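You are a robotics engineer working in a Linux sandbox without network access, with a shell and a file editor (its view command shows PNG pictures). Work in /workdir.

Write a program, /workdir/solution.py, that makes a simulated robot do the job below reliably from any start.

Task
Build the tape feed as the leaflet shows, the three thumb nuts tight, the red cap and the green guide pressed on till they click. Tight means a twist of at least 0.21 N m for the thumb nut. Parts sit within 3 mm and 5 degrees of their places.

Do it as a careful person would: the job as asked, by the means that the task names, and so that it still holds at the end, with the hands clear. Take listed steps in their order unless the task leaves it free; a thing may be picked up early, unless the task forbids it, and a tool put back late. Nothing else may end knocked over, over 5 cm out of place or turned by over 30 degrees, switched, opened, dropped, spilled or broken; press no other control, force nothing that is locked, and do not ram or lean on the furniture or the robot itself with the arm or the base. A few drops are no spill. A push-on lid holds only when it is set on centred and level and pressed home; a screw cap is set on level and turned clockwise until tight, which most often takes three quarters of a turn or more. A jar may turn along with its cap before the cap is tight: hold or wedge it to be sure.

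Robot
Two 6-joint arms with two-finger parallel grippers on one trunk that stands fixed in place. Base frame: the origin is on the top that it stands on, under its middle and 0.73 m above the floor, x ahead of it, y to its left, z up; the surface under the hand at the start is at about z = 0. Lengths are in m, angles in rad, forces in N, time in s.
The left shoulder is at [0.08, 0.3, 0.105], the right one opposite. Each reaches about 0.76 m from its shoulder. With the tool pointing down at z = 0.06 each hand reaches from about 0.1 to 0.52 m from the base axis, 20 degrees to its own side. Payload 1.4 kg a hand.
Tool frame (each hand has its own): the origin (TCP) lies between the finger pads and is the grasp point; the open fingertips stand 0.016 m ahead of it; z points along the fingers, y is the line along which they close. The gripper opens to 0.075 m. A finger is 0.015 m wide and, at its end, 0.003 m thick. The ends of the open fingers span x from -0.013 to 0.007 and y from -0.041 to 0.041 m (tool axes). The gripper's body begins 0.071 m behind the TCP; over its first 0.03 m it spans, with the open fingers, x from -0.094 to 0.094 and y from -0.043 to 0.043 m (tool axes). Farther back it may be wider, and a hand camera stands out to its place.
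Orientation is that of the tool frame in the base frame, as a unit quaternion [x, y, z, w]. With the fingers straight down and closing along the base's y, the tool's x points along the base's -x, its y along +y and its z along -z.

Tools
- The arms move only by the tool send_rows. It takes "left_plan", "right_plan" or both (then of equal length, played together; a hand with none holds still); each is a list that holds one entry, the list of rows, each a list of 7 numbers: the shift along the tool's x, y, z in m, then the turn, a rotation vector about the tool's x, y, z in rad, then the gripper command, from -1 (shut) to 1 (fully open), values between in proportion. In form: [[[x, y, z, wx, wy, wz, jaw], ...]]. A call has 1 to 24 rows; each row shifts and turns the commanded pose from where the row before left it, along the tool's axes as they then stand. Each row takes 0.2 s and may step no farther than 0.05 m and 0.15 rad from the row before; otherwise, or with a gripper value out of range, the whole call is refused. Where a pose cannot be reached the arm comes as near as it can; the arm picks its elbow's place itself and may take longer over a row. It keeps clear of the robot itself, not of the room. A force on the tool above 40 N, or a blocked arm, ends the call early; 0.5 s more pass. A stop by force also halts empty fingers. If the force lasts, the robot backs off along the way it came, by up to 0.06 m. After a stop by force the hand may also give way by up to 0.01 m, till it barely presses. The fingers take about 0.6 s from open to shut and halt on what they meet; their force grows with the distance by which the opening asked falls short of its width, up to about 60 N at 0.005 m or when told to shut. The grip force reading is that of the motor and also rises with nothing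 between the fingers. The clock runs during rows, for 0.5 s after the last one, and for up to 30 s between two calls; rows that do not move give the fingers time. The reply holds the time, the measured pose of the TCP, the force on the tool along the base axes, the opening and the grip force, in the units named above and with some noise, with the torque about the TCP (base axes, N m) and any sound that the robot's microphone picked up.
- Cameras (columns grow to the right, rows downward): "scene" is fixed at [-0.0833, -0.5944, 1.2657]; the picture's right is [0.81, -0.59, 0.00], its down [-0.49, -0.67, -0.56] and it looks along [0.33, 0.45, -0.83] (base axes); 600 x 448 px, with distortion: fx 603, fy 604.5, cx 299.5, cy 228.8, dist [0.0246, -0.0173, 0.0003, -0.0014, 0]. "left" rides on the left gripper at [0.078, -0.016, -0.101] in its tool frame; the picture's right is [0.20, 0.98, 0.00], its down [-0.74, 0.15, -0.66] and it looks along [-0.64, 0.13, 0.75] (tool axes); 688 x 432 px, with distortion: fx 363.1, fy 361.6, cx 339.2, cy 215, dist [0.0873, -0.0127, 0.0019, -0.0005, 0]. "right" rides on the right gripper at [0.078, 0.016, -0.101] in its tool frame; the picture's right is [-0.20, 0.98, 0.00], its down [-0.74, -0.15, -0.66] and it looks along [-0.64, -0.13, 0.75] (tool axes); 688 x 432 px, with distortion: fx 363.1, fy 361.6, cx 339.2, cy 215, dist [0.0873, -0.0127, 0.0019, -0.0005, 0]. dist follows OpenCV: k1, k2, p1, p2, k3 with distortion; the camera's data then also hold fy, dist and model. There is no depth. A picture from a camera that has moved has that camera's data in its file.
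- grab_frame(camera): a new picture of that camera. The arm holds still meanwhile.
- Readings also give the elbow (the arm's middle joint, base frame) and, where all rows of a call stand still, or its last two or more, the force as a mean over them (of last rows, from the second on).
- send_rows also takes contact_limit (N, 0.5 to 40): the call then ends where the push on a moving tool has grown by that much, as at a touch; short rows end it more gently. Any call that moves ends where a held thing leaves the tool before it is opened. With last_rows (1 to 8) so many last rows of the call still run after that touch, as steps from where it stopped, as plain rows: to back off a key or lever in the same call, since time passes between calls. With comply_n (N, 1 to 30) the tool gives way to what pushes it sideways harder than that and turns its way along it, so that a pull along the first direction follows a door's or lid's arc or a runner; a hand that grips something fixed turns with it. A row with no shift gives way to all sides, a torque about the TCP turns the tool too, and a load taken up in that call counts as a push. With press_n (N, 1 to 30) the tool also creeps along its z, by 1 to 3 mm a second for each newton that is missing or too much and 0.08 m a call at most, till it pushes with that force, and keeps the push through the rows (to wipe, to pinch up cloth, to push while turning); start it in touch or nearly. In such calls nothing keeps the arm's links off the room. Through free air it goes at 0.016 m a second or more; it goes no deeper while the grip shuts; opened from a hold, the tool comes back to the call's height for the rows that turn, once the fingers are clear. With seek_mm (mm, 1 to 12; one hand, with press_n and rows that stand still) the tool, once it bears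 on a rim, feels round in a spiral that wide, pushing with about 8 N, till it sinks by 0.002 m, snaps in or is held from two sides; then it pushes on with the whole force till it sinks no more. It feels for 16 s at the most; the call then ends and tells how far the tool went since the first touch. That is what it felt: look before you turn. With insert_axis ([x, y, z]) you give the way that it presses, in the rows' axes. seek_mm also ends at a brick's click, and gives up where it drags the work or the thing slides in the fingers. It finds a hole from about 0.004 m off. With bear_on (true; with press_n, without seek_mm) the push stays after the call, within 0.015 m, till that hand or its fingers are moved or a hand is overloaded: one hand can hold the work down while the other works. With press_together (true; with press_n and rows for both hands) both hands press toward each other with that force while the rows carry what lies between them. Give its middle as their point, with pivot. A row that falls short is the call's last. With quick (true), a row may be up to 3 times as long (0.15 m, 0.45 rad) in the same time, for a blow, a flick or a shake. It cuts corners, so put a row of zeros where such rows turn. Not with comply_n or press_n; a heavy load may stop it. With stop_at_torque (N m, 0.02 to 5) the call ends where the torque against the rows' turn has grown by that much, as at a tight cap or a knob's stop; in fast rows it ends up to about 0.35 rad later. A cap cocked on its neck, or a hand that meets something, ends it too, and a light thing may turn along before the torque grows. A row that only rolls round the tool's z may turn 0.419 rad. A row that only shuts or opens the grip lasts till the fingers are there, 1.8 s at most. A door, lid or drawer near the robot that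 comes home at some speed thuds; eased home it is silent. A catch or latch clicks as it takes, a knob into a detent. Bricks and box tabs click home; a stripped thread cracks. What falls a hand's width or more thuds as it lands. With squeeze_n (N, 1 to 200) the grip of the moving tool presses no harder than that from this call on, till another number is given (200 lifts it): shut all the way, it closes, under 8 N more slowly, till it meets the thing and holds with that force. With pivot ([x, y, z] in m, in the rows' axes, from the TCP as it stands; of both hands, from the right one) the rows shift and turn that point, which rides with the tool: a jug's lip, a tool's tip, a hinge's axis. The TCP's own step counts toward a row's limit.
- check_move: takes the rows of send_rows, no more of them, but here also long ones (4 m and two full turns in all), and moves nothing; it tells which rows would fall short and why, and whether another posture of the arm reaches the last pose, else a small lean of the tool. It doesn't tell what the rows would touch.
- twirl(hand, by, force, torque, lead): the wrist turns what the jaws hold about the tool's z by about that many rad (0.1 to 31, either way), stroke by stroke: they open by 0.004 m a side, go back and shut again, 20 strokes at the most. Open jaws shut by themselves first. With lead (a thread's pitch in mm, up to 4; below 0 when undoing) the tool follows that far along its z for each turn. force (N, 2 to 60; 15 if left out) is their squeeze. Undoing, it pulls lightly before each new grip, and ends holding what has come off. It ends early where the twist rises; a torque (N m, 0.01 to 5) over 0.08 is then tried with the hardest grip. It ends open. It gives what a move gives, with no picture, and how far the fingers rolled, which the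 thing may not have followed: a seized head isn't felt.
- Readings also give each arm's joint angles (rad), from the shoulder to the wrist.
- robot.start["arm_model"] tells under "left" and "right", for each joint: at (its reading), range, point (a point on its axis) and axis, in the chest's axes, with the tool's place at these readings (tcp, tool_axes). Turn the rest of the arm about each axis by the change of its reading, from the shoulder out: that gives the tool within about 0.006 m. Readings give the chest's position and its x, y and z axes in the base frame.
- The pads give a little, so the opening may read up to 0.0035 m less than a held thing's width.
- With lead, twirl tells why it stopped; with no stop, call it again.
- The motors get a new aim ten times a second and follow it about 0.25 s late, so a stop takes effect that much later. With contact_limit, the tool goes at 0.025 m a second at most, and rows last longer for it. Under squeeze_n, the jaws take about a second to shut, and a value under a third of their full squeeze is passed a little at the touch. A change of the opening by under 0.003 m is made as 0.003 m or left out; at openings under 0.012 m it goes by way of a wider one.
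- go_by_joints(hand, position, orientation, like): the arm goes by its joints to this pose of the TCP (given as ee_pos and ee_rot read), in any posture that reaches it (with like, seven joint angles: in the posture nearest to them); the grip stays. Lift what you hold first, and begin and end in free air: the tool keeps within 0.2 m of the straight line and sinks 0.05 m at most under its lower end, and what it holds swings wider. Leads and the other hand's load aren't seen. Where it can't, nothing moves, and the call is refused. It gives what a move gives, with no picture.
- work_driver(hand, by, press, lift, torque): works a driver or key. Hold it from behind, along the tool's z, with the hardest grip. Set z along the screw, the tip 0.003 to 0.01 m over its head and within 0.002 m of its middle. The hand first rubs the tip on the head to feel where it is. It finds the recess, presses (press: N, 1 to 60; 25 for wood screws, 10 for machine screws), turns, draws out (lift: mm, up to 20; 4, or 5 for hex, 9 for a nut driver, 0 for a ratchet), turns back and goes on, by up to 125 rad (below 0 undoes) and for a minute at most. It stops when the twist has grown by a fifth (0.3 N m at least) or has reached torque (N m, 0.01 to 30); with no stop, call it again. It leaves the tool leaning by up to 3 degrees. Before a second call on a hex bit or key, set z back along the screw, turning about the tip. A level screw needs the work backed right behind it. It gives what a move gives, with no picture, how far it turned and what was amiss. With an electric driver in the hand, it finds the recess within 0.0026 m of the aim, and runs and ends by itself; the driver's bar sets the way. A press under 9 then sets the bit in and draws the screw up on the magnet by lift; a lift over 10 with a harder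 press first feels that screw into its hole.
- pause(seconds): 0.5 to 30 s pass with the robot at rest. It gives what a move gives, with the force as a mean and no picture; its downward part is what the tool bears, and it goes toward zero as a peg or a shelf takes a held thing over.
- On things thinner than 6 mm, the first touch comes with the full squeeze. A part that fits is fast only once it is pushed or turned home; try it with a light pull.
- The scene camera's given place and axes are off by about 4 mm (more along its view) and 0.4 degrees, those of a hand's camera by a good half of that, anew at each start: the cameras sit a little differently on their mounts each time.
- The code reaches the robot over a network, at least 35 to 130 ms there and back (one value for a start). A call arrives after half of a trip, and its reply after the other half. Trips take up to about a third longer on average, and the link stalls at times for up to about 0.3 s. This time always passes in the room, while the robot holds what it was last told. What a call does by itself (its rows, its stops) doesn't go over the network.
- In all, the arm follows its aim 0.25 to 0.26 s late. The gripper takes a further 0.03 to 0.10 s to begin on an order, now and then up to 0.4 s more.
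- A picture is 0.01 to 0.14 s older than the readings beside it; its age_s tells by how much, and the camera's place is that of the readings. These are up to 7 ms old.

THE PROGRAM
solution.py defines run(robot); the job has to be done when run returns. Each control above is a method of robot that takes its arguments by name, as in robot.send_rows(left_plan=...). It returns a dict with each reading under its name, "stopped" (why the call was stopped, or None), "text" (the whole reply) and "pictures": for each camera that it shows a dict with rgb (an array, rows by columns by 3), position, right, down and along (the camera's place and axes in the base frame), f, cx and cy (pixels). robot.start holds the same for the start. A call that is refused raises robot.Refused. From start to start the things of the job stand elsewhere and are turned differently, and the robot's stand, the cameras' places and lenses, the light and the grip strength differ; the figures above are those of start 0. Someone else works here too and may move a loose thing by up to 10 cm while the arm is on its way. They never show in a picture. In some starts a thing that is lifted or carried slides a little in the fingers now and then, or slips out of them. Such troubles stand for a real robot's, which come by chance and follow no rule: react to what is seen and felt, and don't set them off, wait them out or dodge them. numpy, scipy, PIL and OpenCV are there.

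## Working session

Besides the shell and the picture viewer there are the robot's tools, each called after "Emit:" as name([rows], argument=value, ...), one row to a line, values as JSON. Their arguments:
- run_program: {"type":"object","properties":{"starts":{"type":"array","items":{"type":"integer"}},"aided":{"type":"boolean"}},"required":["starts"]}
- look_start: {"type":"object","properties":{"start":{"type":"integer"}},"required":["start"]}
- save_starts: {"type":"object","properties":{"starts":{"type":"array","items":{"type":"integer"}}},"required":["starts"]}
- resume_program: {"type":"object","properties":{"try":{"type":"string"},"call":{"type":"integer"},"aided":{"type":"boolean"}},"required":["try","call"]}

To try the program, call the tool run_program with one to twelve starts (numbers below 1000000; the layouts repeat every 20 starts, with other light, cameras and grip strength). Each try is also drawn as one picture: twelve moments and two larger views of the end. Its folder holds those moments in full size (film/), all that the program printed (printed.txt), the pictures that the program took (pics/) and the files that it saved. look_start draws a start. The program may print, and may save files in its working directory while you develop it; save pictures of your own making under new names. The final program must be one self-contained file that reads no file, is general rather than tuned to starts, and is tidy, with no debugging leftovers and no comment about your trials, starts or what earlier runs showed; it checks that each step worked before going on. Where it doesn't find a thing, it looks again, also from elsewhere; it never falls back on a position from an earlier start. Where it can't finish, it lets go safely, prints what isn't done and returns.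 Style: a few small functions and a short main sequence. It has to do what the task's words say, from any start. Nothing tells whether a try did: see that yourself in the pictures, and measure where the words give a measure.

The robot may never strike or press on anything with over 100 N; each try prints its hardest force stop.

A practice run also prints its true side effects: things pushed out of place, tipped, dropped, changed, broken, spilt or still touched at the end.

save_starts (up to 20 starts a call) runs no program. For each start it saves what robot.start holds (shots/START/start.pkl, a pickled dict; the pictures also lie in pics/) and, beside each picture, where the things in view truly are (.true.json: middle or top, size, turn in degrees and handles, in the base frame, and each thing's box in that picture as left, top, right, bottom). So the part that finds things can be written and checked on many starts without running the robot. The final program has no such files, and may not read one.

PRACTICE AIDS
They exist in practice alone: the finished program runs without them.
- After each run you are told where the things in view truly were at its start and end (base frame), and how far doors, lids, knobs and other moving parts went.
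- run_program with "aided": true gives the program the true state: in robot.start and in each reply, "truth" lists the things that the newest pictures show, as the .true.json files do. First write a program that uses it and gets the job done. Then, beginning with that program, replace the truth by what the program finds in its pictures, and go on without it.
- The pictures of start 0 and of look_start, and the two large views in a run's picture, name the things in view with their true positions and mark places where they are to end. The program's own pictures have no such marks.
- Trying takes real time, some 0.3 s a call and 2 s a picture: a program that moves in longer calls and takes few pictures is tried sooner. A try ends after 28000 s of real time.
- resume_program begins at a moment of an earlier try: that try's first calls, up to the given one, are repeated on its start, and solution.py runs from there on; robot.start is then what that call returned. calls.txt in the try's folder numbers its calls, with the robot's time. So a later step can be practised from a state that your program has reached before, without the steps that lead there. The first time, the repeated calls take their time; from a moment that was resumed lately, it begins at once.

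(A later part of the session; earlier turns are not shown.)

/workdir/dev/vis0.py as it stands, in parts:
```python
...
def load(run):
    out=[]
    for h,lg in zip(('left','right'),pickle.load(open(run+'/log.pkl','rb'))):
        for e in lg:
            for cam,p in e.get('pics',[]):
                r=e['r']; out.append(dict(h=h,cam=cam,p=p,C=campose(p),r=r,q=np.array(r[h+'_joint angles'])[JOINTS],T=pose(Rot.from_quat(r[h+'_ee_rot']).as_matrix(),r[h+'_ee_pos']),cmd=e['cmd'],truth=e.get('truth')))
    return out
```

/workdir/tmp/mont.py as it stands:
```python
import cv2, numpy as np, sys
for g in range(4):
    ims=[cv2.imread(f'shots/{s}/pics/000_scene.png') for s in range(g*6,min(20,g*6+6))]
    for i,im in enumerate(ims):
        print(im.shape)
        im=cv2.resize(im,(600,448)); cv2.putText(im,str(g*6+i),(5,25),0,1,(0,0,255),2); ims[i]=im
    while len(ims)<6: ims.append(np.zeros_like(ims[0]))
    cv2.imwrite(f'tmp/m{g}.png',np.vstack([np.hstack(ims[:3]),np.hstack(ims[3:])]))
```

```bash
cd /workdir; cat dev/src/30_vision.py dev/src/40_arm.py
```

```text
# ---------------------------------------------------------------- pictures

GAMMA = 1.0


class View:
    """A picture, the pose of its camera, and the solids of the hand that took it."""

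    def __init__(self, picture, gain=1):
        axes = np.array([picture[k] for k in ("right", "down", "along")]).T
        self.read = pose(picture["position"], Rotation.from_matrix(axes).as_matrix())
        self.camera = self.read
        self.focal = np.array([picture["f"], picture.get("fy", picture["f"])])
        self.centre = np.array([picture["cx"], picture["cy"]])
        self.dist = np.array(picture.get("dist", np.zeros(5)), float)
        self.rgb = cv2.GaussianBlur(np.float32(picture["rgb"] * gain), (0, 0), 0.6)
        self.size = np.array(self.rgb.shape[1::-1]) * (1, 0.8)       # below that the palm hides all
        self.hand = []

    def project(self, points):
        x, y, z = np.moveaxis(carry(inv(self.camera), points), -1, 0)
        x, y = x / np.maximum(z, 1e-3), y / np.maximum(z, 1e-3)
        k1, k2, p1, p2, k3 = self.dist
        r = np.minimum(x * x + y * y, 3)
        bulge = 1 + r * (k1 + r * (k2 + r * k3))
        bent = [x * bulge + 2 * p1 * x * y + p2 * (r + 2 * x * x),
                y * bulge + 2 * p2 * x * y + p1 * (r + 2 * y * y)]
        return np.stack(bent, -1) * self.focal + self.centre

    def cast(self, pixels, height):
        """The points at that height which the pixels show."""
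        flat = (np.reshape(pixels, (-1, 1, 2)) - self.centre) / self.focal
        flat = cv2.undistortPoints(flat, np.eye(3), self.dist)[:, 0]
        rays = np.c_[flat, np.ones(len(flat))] @ self.camera[:3, :3].T
        return self.camera[:3, 3] + rays * (height - self.camera[2, 3]) / np.minimum(rays[:, 2:], -1e-3)

    def sample(self, pixels):
        return cv2.remap(self.rgb, np.float32(pixels), None, cv2.INTER_LINEAR, borderMode=cv2.BORDER_REPLICATE)

    def grid(self, stride):
        """Evenly spread pixels that the hand does not cover."""
        pixels = np.mgrid[4:self.size[0]:stride, 4:self.size[1]:stride].reshape(2, -1).T
        return pixels[self.sees(self.cast(pixels, 0))]

    def sees(self, points, bodies=()):
        """Which points are in the picture and hidden neither by the hand nor by the bodies."""
        eye = self.camera[:3, 3]
        pixels = self.project(points)
        seen = ((pixels > 3) & (pixels < self.size - 4)).all(1) & ((points - eye) @ self.camera[:3, 2] > 0.02)
        rays = (points - eye) / norm(points - eye, axis=1)[:, None]
        for margin, group in ((0.7 * MM, self.hand), (-0.2 * MM, bodies)):
            for solid, where in group:
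                near = seen & (norm(np.cross(carry(where, solid.middle) - eye, rays), axis=1) < solid.radius + MM)
                if near.any():
                    back = inv(where)
                    seen[near] = ~solid.hides(carry(back, points[near]), carry(back, eye), margin)
        return seen

    def outline(self, bodies, blockers=()):
        """Points on the visible edges of the bodies, and the piece of edge that each stands for."""
        rows = []
        for solid, where in bodies:
            edges = solid.outline(carry(inv(where), self.camera[:3, 3]))
            rows.append(np.c_[carry(where, edges[:, :3]), edges[:, 3:] @ where[:3, :3].T])
        rows = np.vstack(rows)
        rows = rows[self.sees(rows[:, :3], [*bodies, *blockers])]
        return rows[:, :3], rows[:, 3:]

    def edges(self, points, pieces, reach):
        """For each point: the edge's normal, its length, and the offset and contrast of the picture's edge."""
        pixels = self.project(points)
        along = self.project(points + pieces / 2) - self.project(points - pieces / 2)
        length = norm(along, axis=1) + 1e-9
        along /= length[:, None]
        normal = along[:, ::-1] * (1, -1)
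        offsets = np.arange(-reach - 1.5, reach + 1.6, 0.5)
        line = pixels[:, None] + offsets[:, None] * normal[:, None]
        colour = (sum(self.sample(line + s * along[:, None]) for s in (-1, 0, 1)) / 765) ** GAMMA
        colour = 2 * colour - colour.mean(2, keepdims=True)
        slope = norm(colour[:, 4:] - colour[:, :-4], axis=2)
        before, at, after, offsets = slope[:, :-2], slope[:, 1:-1], slope[:, 2:], offsets[3:-3]
        peaks = at * (at > before) * (at >= after) * np.exp(-0.5 * (offsets / reach) ** 2)
        best = np.arange(len(points)), peaks.argmax(1)
        shift = (before - after)[best] / np.minimum((before + after - 2 * at)[best], -1e-9) / 4
        contrast = peaks[best] / (colour.mean((1, 2)) + 0.1)
        return normal, np.minimum(length, 4), offsets[best[1]] + np.clip(shift, -0.3, 0.3), contrast


@dataclass
class Match:
    shift: np.ndarray       # twist in the frame of the fit
    spread: np.ndarray      # its covariance
    support: float          # share of the visible outline that lies on an edge
    length: float           # length of the visible outline in pixels


def fit(bodies, frame, spread, view, blockers=(), reach=6):
    """Shifts the bodies, by a twist in frame with that prior covariance, onto the edges in the view."""
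    shift, prior = np.zeros(6), np.linalg.inv(spread)
    for reach in (*np.geomspace(reach, 2, 3 + (reach > 10)).round(), 2):
        moved = frame @ step(shift)
        points, pieces = view.outline([(solid, moved @ inv(frame) @ where) for solid, where in bodies], blockers)
        if not len(points):
            return Match(np.zeros(6), spread, 0, 0)
        normal, length, offset, contrast = view.edges(points, pieces, reach)
        local, pixels = carry(inv(moved), points), view.project(points)
        slopes = np.array([((view.project(carry(moved @ step(d), local)) - pixels) * normal).sum(1) / 1e-5
                           for d in np.eye(6) * 1e-5]).T
        trust = length * np.clip(contrast / 0.3 - 0.15, 0, 1) / 6
        trust *= min(1, 60 / (trust.sum() + 1e-9))
        change = np.zeros(6)
        for scale in np.geomspace(reach, 0.3 * reach, 5):
            weight = trust / (1 + ((offset - slopes @ change) / scale) ** 2) ** 2
            normal = slopes.T @ (slopes * weight[:, None]) + prior
            change = np.linalg.solve(normal, slopes.T @ (weight * offset) - prior @ shift)
        shift = twist(frame, moved @ step(change))
    hits = (np.abs(offset - slopes @ change) < 1) * np.clip(contrast / 0.12 - 0.4, 0, 1)
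    return Match(shift, np.linalg.inv(normal), hits @ length / length.sum(), length.sum())


def spread_of(mm, degrees):
    return np.diag(np.r_[np.broadcast_to(mm, 3) * MM, np.broadcast_to(degrees, 3) * DEG] ** 2)


# ---------------------------------------------------------------- the arms

OPEN = 0.075
LAG = np.array([3.5, 8, 7, 4.5, 4.5, 4]) * 1e-3     # by which friction keeps a moving joint behind its aim
# Standard deviations of what the readings miss: joint zeros, sag, play, the stand, the tool, and a local rest.
UNKNOWN = np.r_[[0.03] * 6, [0.02] * 6, [0.003] * 6, 0.01, 0.01, 0.004, 0.01, 0.01, 0.02,
                [0.0007] * 3, [0.003] * 3, [0.0005] * 3, [0.002] * 3]
FLIP = np.diag([-1.0, 1, -1])


class Chain:
    """Kinematics of an arm: a swing, three joints in one plane, the wrist's yaw and its roll."""

    def __init__(self, model, chest):
        at, self.limits, points, axes = (np.delete(model[k], 2, 0) for k in ("at", "range", "point", "axis"))
        wrist = points[5] + axes[5] * ((points[4] - points[5]) @ axes[5])
        flat = [complex(p[2], norm((p - points[0])[:2])) for p in (*points[1:4], wrist)]
        self.foot = points[0] * (1, 1, 0) + chest
        self.shoulder = flat[0]
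        self.links = np.diff(flat) * np.exp(-1j * np.cumsum(at[1:4]))
        self.wrist = np.array(model["tool_axes"]) @ (wrist - model["tcp"])

    def forward(self, q):
        flat = self.shoulder + self.links @ np.exp(1j * np.cumsum(q[1:4]))
        swing = pose(self.foot, (0, 0, -q[0])) @ pose((flat.imag, 0, flat.real), (0, q[1:4].sum() - np.pi, 0))
        hand = pose(turn=(q[4] - np.pi / 2, 0, 0)) @ pose(turn=(0, 0, q[5])) @ pose(-FLIP @ self.wrist, FLIP)
        return swing @ hand

    def joints(self, tool):
        """Joint angles for a pose; out of reach, those of the stretched arm."""
        x, y, z = carry(tool, self.wrist) - self.foot
        swing = -np.arctan2(y, x)
        r = pose(turn=(0, 0, swing))[:3, :3] @ tool[:3, :3] @ FLIP
        pitch = np.arctan2(r[0, 2], r[2, 2]) + np.pi
        upper, fore, last = self.links
        span = complex(z, np.hypot(x, y)) - self.shoulder - last * np.exp(1j * pitch)
        bend = (abs(span) ** 2 - abs(upper) ** 2 - abs(fore) ** 2) / (2 * abs(upper * fore))
        elbow = np.arccos(np.clip(bend, -1, 1)) - np.angle(fore / upper)
        lift = np.angle(span / (upper + fore * np.exp(1j * elbow)))
        return np.array([swing, lift, elbow, pitch - lift - elbow, np.arccos(r[1, 2]), np.arctan2(r[1, 0], r[1, 1])])

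    def levers(self, q):
        """The torque of the hand's weight about each joint, as a share of the largest."""
        heights = [carry(self.forward(q + d), np.array([-0.02, 0, -0.13]))[2] for d in np.eye(7, 6) * 1e-4]
        return (heights[:6] - heights[6]) / 1e-4 / 0.3


class Arm:
    """An arm with its camera. A Kalman filter learns from every picture where the tool truly is."""

    def __init__(self, robot, side):
        self.robot, self.side = robot, side
        self.chain = Chain(robot.start["arm_model"][side], robot.start["chest position"])
        self.error, self.doubt = np.zeros(len(UNKNOWN)), np.diag(UNKNOWN ** 2)
        self.jaw = OPEN
        self.note(robot.start)
        self.command = self.seen_at = self.q
        view = View(robot.start["pictures"][side])
        self.mount = self.told_mount = view.camera = inv(self.chain.forward(self.q)) @ view.read
        match = fit(fingers(self.width, sections=3), self.mount, spread_of(2.5, 0.3), view, reach=12)
        self.mount = view.camera = self.mount @ inv(step(match.shift))
        grey = np.array([carry(where, solid.middle) for solid, where in fingers(self.width, sections=3)[2::3]])
        grey = view.project(grey)[:, None] + np.mgrid[-15:16:3, -15:16:3].reshape(2, -1).T
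        self.gain = 45 / np.median(view.sample(grey), axis=(0, 1))

    def note(self, reply):
        turn = Rotation.from_quat(reply[f"{self.side}_ee_rot"]).as_matrix()
        self.q = self.chain.joints(pose(reply[f"{self.side}_ee_pos"], turn))
        self.width = reply[f"{self.side}_width"]
        self.reply = reply
        return reply

    def posture(self):
        """The joint readings, and to which side the motors take up their play."""
        return self.q, np.clip((self.command - self.q) / 0.005, -1, 1)

    def actual(self, q, play, error):
        q = q + error[:6] + error[6:12] * self.chain.levers(q) + error[12:18] * play
        return step(error[18:24]) @ self.chain.forward(q) @ step(error[24:30] + error[30:])

    @property
    def tool(self):
        return self.actual(*self.posture(), self.error)

    def joints(self, tool):
        """The joint readings at which the tool truly has that pose."""
        error = self.error
        q = self.chain.joints(inv(step(error[18:24])) @ tool @ inv(step(error[24:30] + error[30:]))) - error[:6]
        return q - error[6:12] * self.chain.levers(q)

    def snap(self):
        view = View(self.robot.grab_frame(camera=self.side)["pictures"][self.side], self.gain)
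        self.q = self.chain.joints(view.read @ inv(self.told_mount))
        view.arm, view.posture, view.width = self, self.posture(), self.width
        return self.aim(view)

    def aim(self, view):
        view.tool = self.actual(*view.posture, self.error)
        view.camera, view.hand = view.tool @ self.mount, fingers(view.width, view.tool)
        return view

    def learn(self, view, measure):
        """Corrects the tool's pose in the view; measure turns its covariance into a Match of the world."""
        fade = np.ones(len(UNKNOWN))
        fade[30:] = np.exp(-norm(view.posture[0] - self.seen_at) / 0.4)
        self.error, self.seen_at = self.error * fade, view.posture[0]
        self.doubt = self.doubt * np.outer(fade, fade) + np.diag((1 - fade ** 2) * UNKNOWN ** 2)
        tool = self.aim(view).tool
        slopes = np.array([twist(tool, self.actual(*view.posture, self.error + d))
                           for d in np.eye(len(UNKNOWN)) * 1e-5]).T / 1e-5
        spread = slopes @ self.doubt @ slopes.T
        match = measure(spread)
        gain = self.doubt @ slopes.T @ np.linalg.inv(spread)
        self.error = self.error + gain @ twist(step(match.shift), EYE)
        self.doubt = self.doubt - gain @ (spread - match.spread) @ gain.T
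        self.aim(view)
        return match

    def align(self, view, landmarks, blockers=()):
        def measure(spread):
            reach = np.clip(1000 * np.sqrt(spread.diagonal() @ (16, 16, 16, 0.3, 0.3, 0.3)), 5, 20)
            return fit(landmarks, view.tool, spread, view, blockers, reach)
        return self.learn(view, measure)

    def send(self, rows, **options):
        for i in range(0, len(rows), 24):
            plan = [[*map(float, row), 2 * self.jaw / OPEN - 1] for row in rows[i:i + 24]]
            if self.note(self.robot.send_rows(**{f"{self.side}_plan": [plan]}, **options))["stopped"]:
                self.command = self.q
                break
        return self.reply

    def play(self, aims, hold=1, pace=1.0, **options):
        """Leads the command through the joint aims."""
        rows = []
        for aim in aims:
            for n in itertools.count(1):
                way = [self.chain.forward(q) for q in np.linspace(self.command, aim, n + 1)]
                steps = np.array([twist(a, b) for a, b in zip(way, way[1:])])
                if (norm(steps.reshape(-1, 2, 3), axis=2) < np.array([0.04, 0.14]) * pace).all():
                    break
            rows += list(steps)
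            self.command = aim
        return self.send(rows + [np.zeros(6)] * hold, **options)

    def reset(self):
        """Makes the command known again, after calls that moved it by themselves."""
        tool = self.chain.forward(self.q)
        with suppress(self.robot.Refused):
            self.note(self.robot.go_by_joints(hand=self.side, position=tool[:3, 3].tolist(),
                                              orientation=Rotation.from_matrix(tool[:3, :3]).as_quat().tolist()))
            self.command = self.chain.joints(tool)

    def slide(self, goal, start=None, **options):
        """Moves the tool in a straight line, leading each joint by its lag."""
        start = self.tool if start is None else start
        way = twist(start, goal)
        n = int(max(norm(way[:3]) / 0.012, norm(way[3:]) / 0.1)) + 1
        aims = np.array([self.joints(start @ step(way * i / n)) for i in range(n + 1)])
        lead = np.clip(np.diff(aims, axis=0) / 0.006, -1, 1)
        return self.play(aims[1:] + lead * (LAG - self.error[12:18]), **options)

    def settle(self, goal, within=0.5 * MM, tries=5):
        """Shakes the joints free of their friction until the tool rests at the goal."""
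        aim, bias = self.joints(goal), np.zeros(6)
        for _ in range(tries):
            if norm((goal - self.tool)[:3, 3] * (1, 1, 0.35)) < within:
                break
            self.play([aim + bias + 2 * LAG * s for s in (1, -0.85, 0.7, -0.55, 0.4, -0.2, 0)], hold=2)
            bias += 0.5 * (aim - self.q)

    def grip(self, width, **options):
        self.jaw = min(width, OPEN)
        return self.send([np.zeros(6)] * 2, **options)
```

```bash
cd /workdir; cat dev/src/50_find.py dev/dbg.py dev/x2.py dev/x3.py dev/lib.py dev/t4.py dev/build.sh
```

```text
# ---------------------------------------------------------------- finding the things


def find_fixture(views):
    """The fixture's pose and a rough correction of each arm's tool, from where the views show wood."""
    arms = list(dict.fromkeys(view.arm for view in views))
    pixels = [view.grid(14) for view in views]
    colours = [view.sample(grid[None])[0] + 1 for view, grid in zip(views, pixels)]
    wood = np.clip(np.log(np.vstack(colours)) @ (4, 0, -4) - 0.4, 0, 1)
    scale = np.r_[0.1, 0.2, 0.2, [0.015] * 3, [0.06] * 3, [0.015] * 3, [0.06] * 3]

    def misfit(x, blur):
        shifts = dict(zip(arms, x[3:].reshape(2, 6)))
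        for view in views:
            view.camera = inv(pose((*x[:2], 0), (0, 0, x[2]))) @ view.tool @ step(shifts[view.arm]) @ view.arm.mount
        points = np.vstack([view.cast(grid, 0.013) for view, grid in zip(views, pixels)])
        board, plate = (np.tanh(np.maximum(s.corners.min(0) - points, points - s.corners.max(0))[:, :2].max(1) / blur)
                        for s in (BOARD, PLATE))
        return np.r_[(plate - board) / 2 - wood, x[2:] / scale[2:]]

    starts = [np.r_[x, y, yaw, np.zeros(12)] for x in (0.25, 0.31, 0.37) for y in np.arange(-0.25, 0.3, 0.05)
              for yaw in (-0.2, 0, 0.2)]
    x = min(starts, key=lambda x: norm(misfit(x, 0.03)))
    for blur in (0.025, 0.01, 0.004):
        x = least_squares(misfit, x, x_scale=scale, args=[blur], ftol=1e-3).x
    return pose((*x[:2], 0), (0, 0, x[2])), dict(zip(arms, x[3:].reshape(2, 6)))


def calibrate(views):
    """Finds the fixture and lets each arm learn its errors from the views."""
    fixture, guesses = find_fixture(views)
    for view in views:
        view.arm.aim(view)
    for view in sorted(views, key=lambda v: -len(v.outline(placed([PLATE], fixture))[0])):
        if view.arm in guesses:
            rough = Match(twist(step(guesses.pop(view.arm)), EYE), spread_of(2, 0.5), 1, 0)
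            view.arm.learn(view, lambda spread: rough)
        view.match = view.arm.align(view, placed(FIXTURE, fixture))
    return fixture

# ================= development only
import pickle, time, os, sys
np.set_printoptions(precision=1,suppress=True,linewidth=200)
class Rec:
    def __init__(s,robot): s._r=robot; s.start=robot.start; s.Refused=robot.Refused; s.log=[]; s.n=0; s.verbose=True
    def __getattr__(s,name):
        def call(**kw):
            s.n+=1
            try: r=getattr(s._r,name)(**kw)
            except s.Refused as e: s.log.append((name,kw,str(e))); print('   #%d %s REFUSED %s'%(s.n,name,e)); raise
            s.log.append((name,kw,{k:({c:{a:b for a,b in p.items() if a!='rgb'} for c,p in v.items()} if k=='pictures' else v) for k,v in r.items()}))
            extra={k:v for k,v in r.items() if v and not k.startswith(('left_','right_','chest','left joints','right joints')) and k not in('t','text','pictures','truth','arm_model')}
            if extra and s.verbose: print('   #%d %s'%(s.n,name),extra)
            return r
        return call
    def save(s): pickle.dump(({k:v for k,v in s.start.items()},s.log),open('rec.pkl','wb'))
REC=None
def overlay(view,bodies,blockers=(),scale=2,im=None,col=(255,0,255),gamma=.8):
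    if im is None: im=cv2.resize((255*(np.clip(view.rgb,0,255)/255)**gamma).astype(np.uint8)[...,::-1],None,fx=scale,fy=scale,interpolation=cv2.INTER_CUBIC)
    if bodies:
        pts,_=view.outline(bodies,blockers)
        for u in view.project(pts): cv2.circle(im,tuple(int(16*((a+.5)*scale-.5)) for a in u),10,col,-1,cv2.LINE_AA,4)
    return im
def shot(view,bodies,tag=''):
    os.makedirs('dbg',exist_ok=True); cv2.imwrite('dbg/%03d_%s.jpg'%(REC.n,tag.replace(' ','_')),overlay(view,bodies)[:720])

F=pose((.335,.145,0)); FIX=placed(FIXTURE,F); DONE=[]
def look(arm,extra=(),reaches=(6,3,2,2)):
    v=arm.snap(); m=arm.learn(v,FIX,list(extra)+DONE,reaches); print('  look #%d'%REC.n,m.shift*1000,'%.2f'%m.support); return v
def goto(arm,T): arm.play([arm.joints(T)],hold=2)
def st(arm,tag,goal):
    r=arm.reply; s=arm.side; print('  %-10s #%d'%(tag,REC.n),(arm.tool-goal)[:3,3]*1000,'rot',twist(goal,arm.tool)[3:]/DEG,'w %.1f'%(arm.width*1000),'grip',r[s+'_grip_force'],'F',r.get(s+'_mean force',r[s+'_wrist_force']),'t',r['t'])
def pick(arm,kind,P,yaw,tilt,tip,off=0,squeeze=25):
    print(kind.name)
    def G(P): return pointing(P[:3,3]+(0,0,tip)+off*np.array([-np.sin(yaw),np.cos(yaw),0]),yaw,tilt)@pose((0,0,-.016))
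    arm.jaw=min(kind.width+.018,OPEN); goto(arm,raised(G(P),.085))
    for h in(.045,.022):
        arm.slide(raised(G(P),h),hold=2); v=look(arm,placed(kind.solids,P))
        m=fit(placed(kind.solids,P),P,spread_of((3,3,.7),(1,1,.1)),v,reaches=(8,4,2,2)); P=P@step(m.shift); print('  part',m.shift*1000,'%.2f'%m.support); shot(v,FIX+placed(kind.solids,P),'pick')
    arm.settle(raised(G(P),.015),1*MM); arm.slide(raised(G(P),.001),raised(G(P),.015),hold=2); st(arm,'down',G(P))
    hold=inv(arm.tool)@P; hold[1,3]=(inv(G(P))@P)[1,3]
    arm.grip(0,squeeze_n=squeeze); st(arm,'shut',G(P)); arm.slide(raised(G(P),.085),hold=1); st(arm,'lifted',raised(G(P),.085))
    return hold
def put(arm,kind,hold,pin,seat,yaw,err=(0,0),lower=True):
    x,y,top=np.array(PINS[pin])*MM; c=carry(F,np.array([x,y,0]))
    def G(z):
        Z=hold[:3,2]; tilt=np.arctan2(Z[0],-Z[2]); T=pointing((0,0,0),yaw,-tilt)
        T=pointing((0,0,0),yaw,tilt) if lean(pointing((0,0,0),yaw,tilt)@hold)<lean(T@hold) else T
        T[:3,3]=c+(err[0],err[1],z)-(T@hold)[:3,3]; return T
    goto(arm,raised(G(top),.025))
    for h in(.012,.004):
        arm.slide(raised(G(top),h),hold=2); v=look(arm,placed(kind.solids,arm.tool@hold))
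        fr=arm.tool@pose((0,0,.010)); m=fit(placed(kind.solids,arm.tool@hold),fr,spread_of((1.5,.3,1),(.3,2,.1)),v,reaches=(6,3,2,2))
        hold=inv(arm.tool)@fr@step(m.shift)@inv(fr)@arm.tool@hold; print('  held',m.shift*1000,'%.2f'%m.support,'hold',hold[:3,3]*1000,hold[:3,2]*57.3); shot(v,FIX+placed(kind.solids,arm.tool@hold),'put')
    arm.settle(raised(G(top),.004)); st(arm,'hover',G(top))
    arm.slide(raised(G(top),-.008),raised(G(top),.004),hold=2,pace=.1); st(arm,'enter',G(top))
    if (arm.tool-G(top))[2,3]>-.004:
        arm.send([np.zeros(6)]*2,press_n=6,seek_mm=4,insert_axis=(arm.tool[:3,:3].T@(0,0,-1)).tolist()); arm.command=arm.q; st(arm,'seek',G(top))
    if lower:
        g=arm.tool; g[2,3]=G(seat)[2,3]+.002; arm.slide(g,hold=2); st(arm,'low',G(seat))
        arm.grip(kind.width+.012); g=arm.tool; g[2,3]=G(top)[2,3]+.015; arm.slide(g,hold=2); arm.reset()
        P=pose(c+(0,0,seat)); v=look(arm,placed(kind.solids,P)); m=fit(placed(kind.solids,P),P,spread_of((1,1,3),(1,1,.1)),v,DONE); print('  seated',m.shift*1000,'%.2f'%m.support); DONE.extend(placed(kind.solids,P)); shot(v,FIX+DONE,'done')
def calib(arm):
    arm.reset(); arm.slide(raised(arm.tool,.03))
    for p,yaw,tilt in(((.36,.25,.15),0,0),((.36,.15,.14),-1.2,.2),((.36,.2,.14),1.2,.2),((.42,.3,.15),.3,.4)):
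        goto(arm,pointing(p,yaw,tilt)); look(arm,reaches=(20,10,6,3,2,2) if arm.doubt[0,0]>.029**2 else (8,4,2,2))
def run(robot):
    global REC; REC=robot=Rec(robot)
    arm=Arm(robot,'left'); calib(arm)
    h=pick(arm,SPACER,pose((.435,.115,.0093)),-.5,0,.002); put(arm,SPACER,h,'far pin',.0195,-.3)
    h=pick(arm,RING,pose((.475,.297,.0093)),1.4,0,.002); put(arm,RING,h,'spindle',.0195,0,err=(.002,0))
    h=pick(arm,PLATTER,pose((.32,.415,.0093)),.3,0,.005); put(arm,PLATTER,h,'spindle',.0295,0)
    robot.save()

def run(robot):
    global REC; REC=robot=Rec(robot)
    arms=[Arm(robot,'left'),Arm(robot,'right')]
    def Q(s,az): return np.array([-s*az*DEG,.12,1.62,1.3,np.pi/2-.5*s,1.42*s])
    for arm,s in zip(arms,(1,-1)):
        arm.reset(); arm.jaw=0
        arm.play([Q(s,30),Q(s,72)])
    for arm,s in zip(arms,(1,-1)):
        for az in np.linspace(72,-34,6):
            arm.play([Q(s,az)],hold=2); arm.snap()
        arm.play([Q(s,60)])
    robot.save()
import glob,pickle,sys,json,os,time
sys.path.insert(0,'/workdir/dev')
for _f in sorted(glob.glob('/workdir/dev/src/*.py')): exec(compile(open(_f).read(),_f,'exec'))
from mont import mont
np.set_printoptions(precision=2,suppress=True,linewidth=200)
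def overlay(view,bodies,blockers=(),scale=2,im=None,col=(255,0,255),gamma=.8):
    if im is None: im=cv2.resize((255*(np.clip(view.rgb,0,255)/255)**gamma).astype(np.uint8)[...,::-1],None,fx=scale,fy=scale,interpolation=cv2.INTER_CUBIC)
    if bodies:
        pts,_=view.outline(bodies,blockers)
        for u in view.project(pts): cv2.circle(im,tuple(int(16*((a+.5)*scale-.5)) for a in u),12,col,-1,cv2.LINE_AA,4)
    return im
def crop(view,im,point,half=60,scale=2):
    u=(view.project(np.array(point,float))*scale).astype(int); h=int(half*scale); im=cv2.copyMakeBorder(im,h,h,h,h,cv2.BORDER_CONSTANT); u=np.clip(u,0,np.array(im.shape[1::-1])-2*h)
    return im[u[1]:u[1]+2*h,u[0]:u[0]+2*h]
def picture(run,n,cam,meta):
    f=sorted(glob.glob(f'{run}/pics/*_{cam}.png'))
    for x in f:
        j=json.load(open(x[:-3]+'json'))
        if np.allclose(j['position'],meta['position'],atol=1e-9) and np.allclose(j['right'],meta['right'],atol=1e-9) and abs(j.get('age_s',0)-meta.get('age_s',0))<1e-9:
            return dict(meta,rgb=cv2.imread(x)[...,::-1].copy())
    raise KeyError((n,cam))
class EndOfLog(Exception): pass
class Replay:
    class Refused(Exception): pass
    def __init__(s,run):
        s.run=run; s.start,s.log=pickle.load(open(run+'/rec.pkl','rb')); s.n=0
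    def __getattr__(s,name):
        def call(**kw):
            if s.n>=len(s.log): raise EndOfLog()
            nm,k0,r=s.log[s.n]; s.n+=1
            if nm!=name: raise EndOfLog(f'diverged at {s.n}: {name} vs {nm}')
            if isinstance(r,str): raise s.Refused(r)
            if name=='grab_frame': r=dict(r,pictures={c:picture(s.run,s.n,c,m) for c,m in r['pictures'].items()})
            return r
        return call
    def truth(s):
        out=[]
        for r in [s.start]+[l[2] for l in s.log if not isinstance(l[2],str)]:
            for t in r.get('truth') or []:
                if not any(o['name']==t['name'] and norm(np.subtract(o['centre'],t['centre']))<.005 for o in out): out.append(t)
        return out
def logged_views(run):
    """arms, [(arm, view)] from a recorded run, without running the program."""
    rb=Replay(run); arms={h:Arm(rb,h) for h in('left','right')}; out=[]
    while rb.n<len(rb.log):
        name,kw,r=rb.log[rb.n]
        if name=='grab_frame': a=arms[kw['camera']]; v=a.snap(); v.n=rb.n; out.append((a,v)); continue
        rb.n+=1
        if isinstance(r,str): continue
        for h,a in arms.items():
            a.note(r)
            if name=='go_by_joints' and kw['hand']==h: a.command=a.chain.joints(pose(kw['position'],Rotation.from_quat(kw['orientation']).as_matrix()))
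            elif name=='send_rows' and h+'_plan' in kw:
                T=a.chain.forward(a.command)
                for row in kw[h+'_plan'][0]: T=T@step(np.array(row[:6]))
                a.command=a.chain.joints(T)
                if np.abs(a.command-a.q).max()>.04: a.command=a.q
    return rb,arms,out
SURVEYS=['/workdir/runs/010_start21']+sorted(glob.glob('/workdir/runs/011_*'))
from lib import *
out={}
for run in SURVEYS:
    rb,arms,V=logged_views(run); T=rb.truth(); b=[t for t in T if t['name']=='roller bridge'][0]['centre']; F0=pose((b[0]-.085,b[1]+.315,0))
    V=[v for a,v in V]; t=time.time(); F=calibrate(V)
    print(run[-2:],twist(F0,F)[[0,1,5]]*1000,'%.1fs'%(time.time()-t),np.array([v.match.support for v in V]),np.array([norm(v.match.shift[:3])*1000 for v in V]).round(1),[a.gain.mean().round(2).item() for a in arms.values()])
    out[run]=(F,F0,V,T)
    for a in arms.values(): a.robot=None
pickle.dump(out,open('../tmp/surveys.pkl','wb'))
#!/bin/bash
# build.sh [tail files...]  -> solution.py
cd /workdir; cat dev/src/*.py "$@" > solution.py
```

View /workdir/start0/pics/000_scene.png

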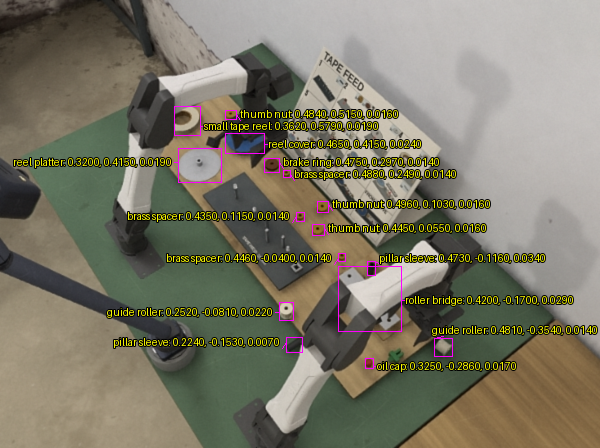

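```bash
cd /workdir; ls runs runs/008_start0 runs/011_start20 runs/011_start20/pics; python3 - <<'E'
import json
t=json.load(open('shots/0/pics/000_scene.true.json'))
print(type(t))
for x in (t if isinstance(t,list) else t.get('things',t)): print(x)
E
```

```text
runs:
002_start1
003_start0
004_start0
005_start0
006_start0
007_start0
008_start0
009_start21
010_start21
011_start20
011_start23
011_start24
011_start25
011_start27
011_start29
011_start31
011_start34
011_start35
011_start36

runs/008_start0:
calls.txt
dbg
film
film.png
pics
printed.txt
rec.pkl
solution.py

runs/011_start20:
calls.txt
film
film.png
pics
printed.txt
rec.pkl
solution.py

runs/011_start20/pics:
000_left.json
000_left.png
000_right.json
000_right.png
000_scene.json
000_scene.png
008_left.json
008_left.png
010_left.json
010_left.png
013_left.json
013_left.png
015_left.json
015_left.png
017_left.json
017_left.png
020_left.json
020_left.png
024_right.json
024_right.png
026_right.json
026_right.png
028_right.json
028_right.png
031_right.json
031_right.png
033_right.json
033_right.png
035_right.json
035_right.png
<class 'dict'>
{'name': 'brake ring', 'centre': [0.475, 0.297, 0.014], 'size': [0.038, 0.038, 0.01], 'yaw': -73.0, 'tilt': 0, 'foot_top_z': [0.009, 0.019], 'box': [264, 158, 279, 172]}
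{'name': 'reel platter', 'centre': [0.32, 0.415, 0.019], 'size': [0.116, 0.116, 0.019], 'yaw': -90.0, 'tilt': 0, 'foot_top_z': [0.009, 0.028], 'box': [178, 148, 221, 182]}
{'name': 'small tape reel', 'centre': [0.362, 0.579, 0.019], 'size': [0.1, 0.1, 0.019], 'yaw': -178.0, 'tilt': 0, 'foot_top_z': [0.009, 0.028], 'box': [174, 106, 200, 135]}
{'name': 'reel cover', 'centre': [0.465, 0.415, 0.024], 'size': [0.104, 0.104, 0.029], 'yaw': -90.0, 'tilt': 0, 'foot_top_z': [0.009, 0.038], 'box': [225, 133, 264, 153]}
{'name': 'brass spacer', 'centre': [0.446, -0.04, 0.014], 'size': [0.018, 0.018, 0.01], 'yaw': 127.0, 'tilt': 0, 'foot_top_z': [0.009, 0.02], 'box': [338, 253, 345, 261]}
{'name': 'guide roller', 'centre': [0.481, -0.354, 0.014], 'size': [0.03, 0.029, 0.026], 'yaw': -169.0, 'tilt': 90, 'foot_top_z': [-0.004, 0.033], 'box': [434, 338, 452, 356]}
{'name': 'brass spacer', 'centre': [0.488, 0.249, 0.014], 'size': [0.018, 0.018, 0.01], 'yaw': -165.0, 'tilt': 0, 'foot_top_z': [0.009, 0.02], 'box': [283, 170, 290, 177]}
{'name': 'brass spacer', 'centre': [0.435, 0.115, 0.014], 'size': [0.018, 0.018, 0.01], 'yaw': 95.0, 'tilt': 0, 'foot_top_z': [0.009, 0.02], 'box': [296, 212, 304, 221]}
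{'name': 'guide roller', 'centre': [0.252, -0.081, 0.022], 'size': [0.03, 0.029, 0.026], 'yaw': -139.0, 'tilt': 0, 'foot_top_z': [0.009, 0.035], 'box': [279, 302, 293, 320]}
{'name': 'pillar sleeve', 'centre': [0.224, -0.153, 0.007], 'size': [0.016, 0.016, 0.038], 'yaw': -90.0, 'tilt': 90, 'foot_top_z': [-0.003, 0.018], 'box': [286, 337, 302, 352]}
{'name': 'pillar sleeve', 'centre': [0.473, -0.116, 0.034], 'size': [0.016, 0.016, 0.038], 'yaw': -153.0, 'tilt': 0, 'foot_top_z': [0.015, 0.053], 'box': [367, 261, 375, 275]}
{'name': 'roller bridge', 'centre': [0.42, -0.17, 0.029], 'size': [0.168, 0.044, 0.008], 'yaw': -90.0, 'tilt': 0, 'foot_top_z': [0.025, 0.033], 'box': [338, 266, 401, 331]}
{'name': 'thumb nut', 'centre': [0.445, 0.055, 0.016], 'size': [0.029, 0.029, 0.014], 'yaw': 163.0, 'tilt': 0, 'foot_top_z': [0.009, 0.023], 'box': [312, 224, 324, 235]}
{'name': 'thumb nut', 'centre': [0.496, 0.103, 0.016], 'size': [0.029, 0.029, 0.014], 'yaw': 152.0, 'tilt': 0, 'foot_top_z': [0.009, 0.023], 'box': [317, 201, 328, 212]}
{'name': 'thumb nut', 'centre': [0.484, 0.515, 0.016], 'size': [0.029, 0.029, 0.014], 'yaw': -12.0, 'tilt': 0, 'foot_top_z': [0.009, 0.023], 'box': [225, 110, 236, 119]}
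{'name': 'oil cap', 'centre': [0.325, -0.286, 0.017], 'size': [0.016, 0.016, 0.016], 'yaw': 46.0, 'tilt': 0, 'foot_top_z': [0.009, 0.025], 'box': [365, 358, 373, 368]}
```

```bash
cd /workdir; python3 dev/mont.py 3 0.85 runs/011_start20/pics/0{08,10,13,15,17,20}_left.png runs/011_start20/pics/0{24,26,28,31,33,35}_right.png; cat dev/mont.py
```

```text
import cv2,numpy as np,sys
def mont(ims,cols,out='/workdir/tmp/a.png',scale=1.0,labels=None):
    ims=[np.ascontiguousarray(i) for i in ims]
    h,w=ims[0].shape[:2]; h=int(h*scale);w=int(w*scale)
    ims=[cv2.resize(i,(w,h),interpolation=cv2.INTER_AREA if scale<1 else cv2.INTER_CUBIC) for i in ims]
    for k,i in enumerate(ims): cv2.putText(i,str(labels[k] if labels else k),(3,16),0,0.55,(0,255,255),1,cv2.LINE_AA)
    while len(ims)%cols: ims.append(ims[0]*0)
    cv2.imwrite(out,np.vstack([np.hstack(ims[i:i+cols]) for i in range(0,len(ims),cols)]))
if __name__=='__main__':
    fs=sys.argv[3:]; mont([cv2.imread(f) for f in fs],int(sys.argv[1]),scale=float(sys.argv[2]),labels=[f.split('/')[-1][:-4] for f in fs])
```

View /workdir/tmp/a.png

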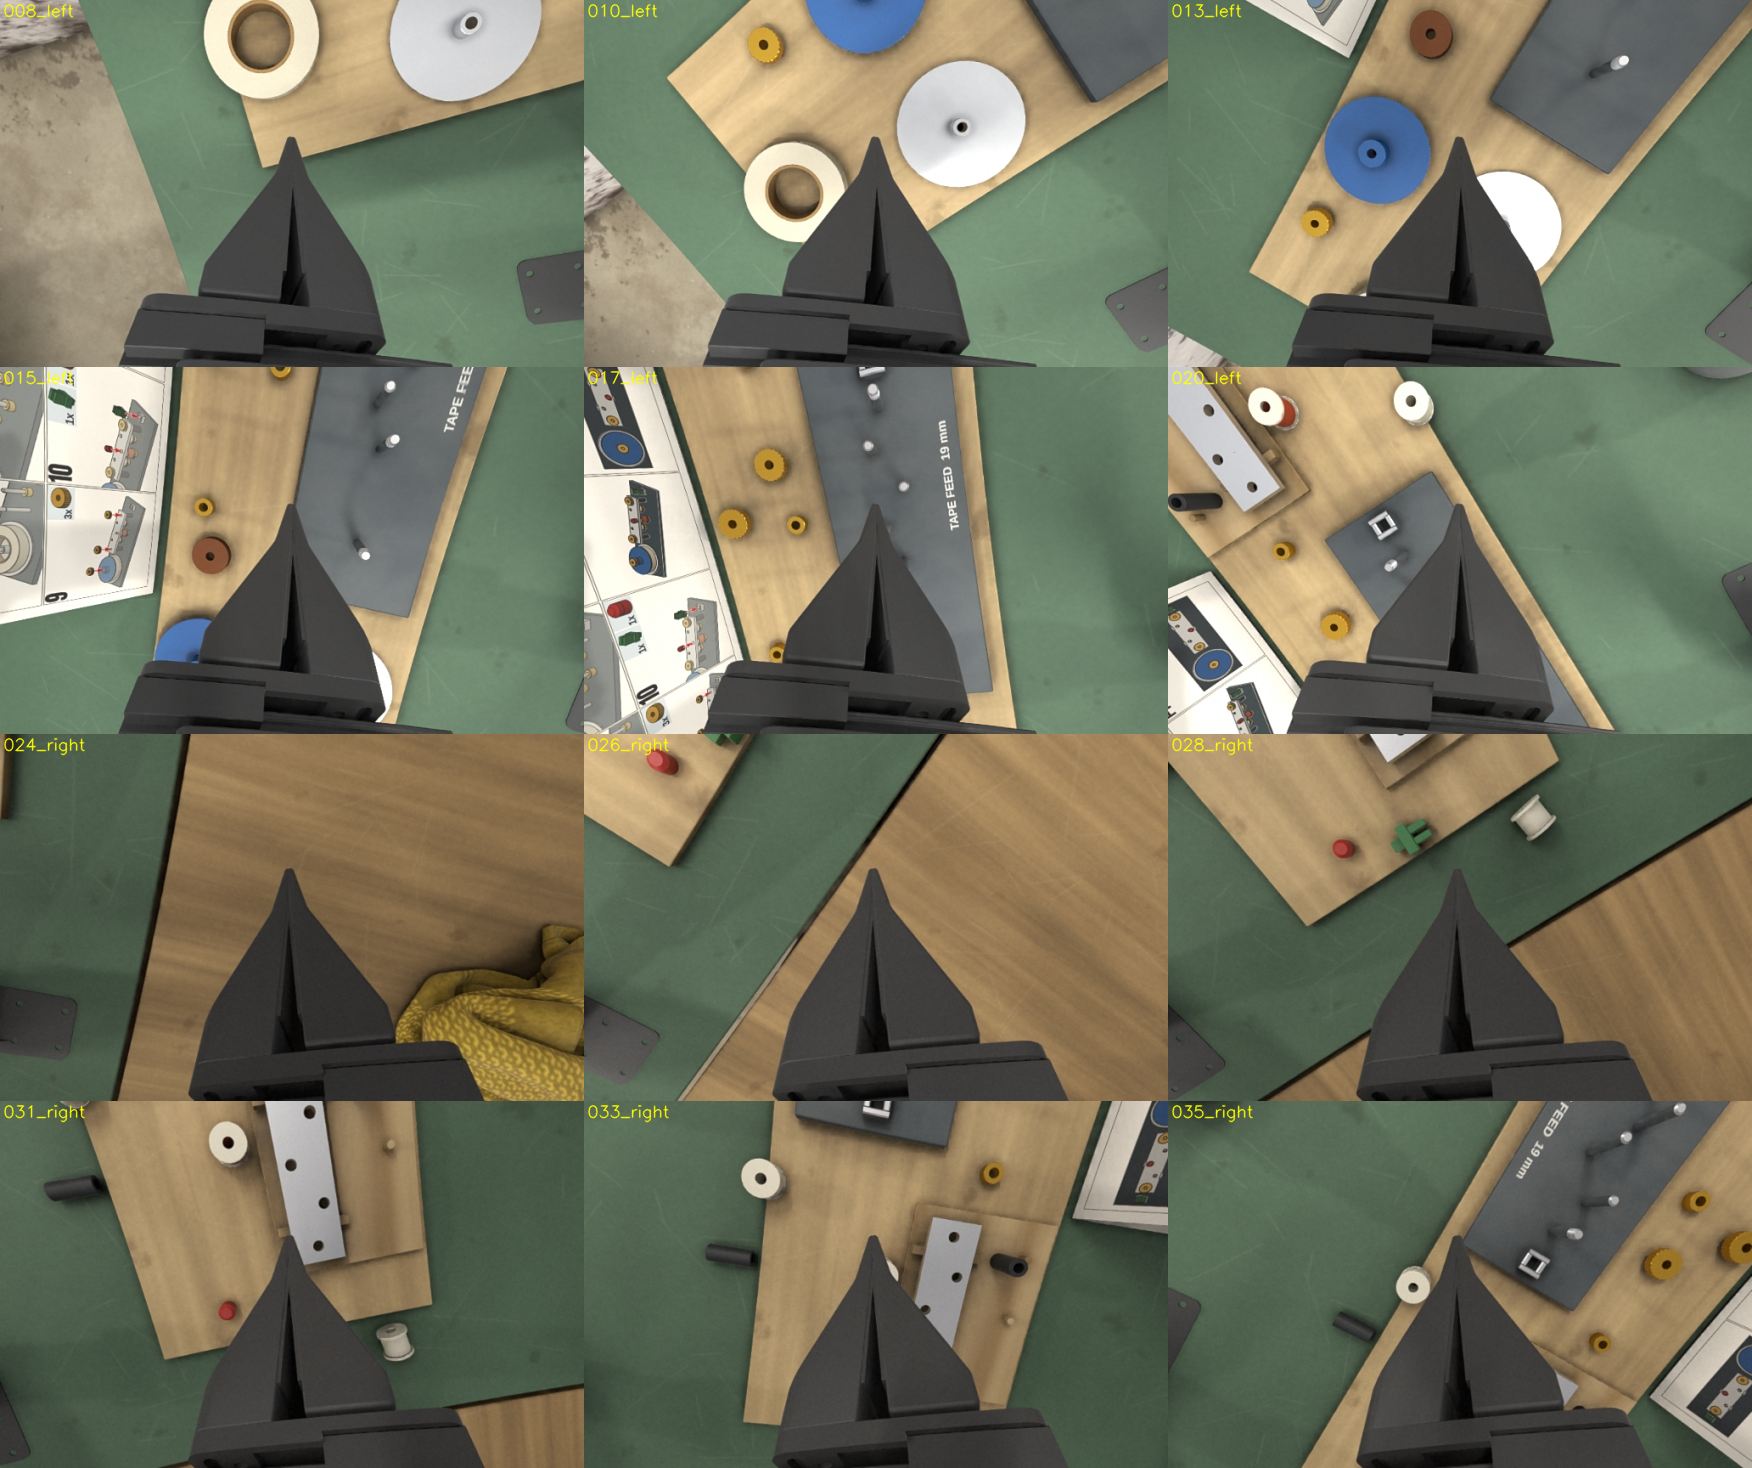

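```bash
cd /workdir; dev/build.sh dev/dbg.py dev/x3.py; cat runs/011_start20/printed.txt | tail -5; python3 - <<'E'
import pickle,numpy as np
s=pickle.load(open('shots/0/start.pkl','rb'))
print(s['arm_model']['left']['range']); print(s['arm_model']['left']['at'])
E
```

```text
[[-2.58309, 3.01942], [-1.53589, 2.05949], [0.0, 0.0], [0.03491, 3.05433], [-1.53589, 1.53589], [0.03491, 3.10669], [-2.05949, 2.05949]]
[0.00838, 0.44174, 0.0, 1.32662, 1.39399, 1.56504, 0.00855]
```

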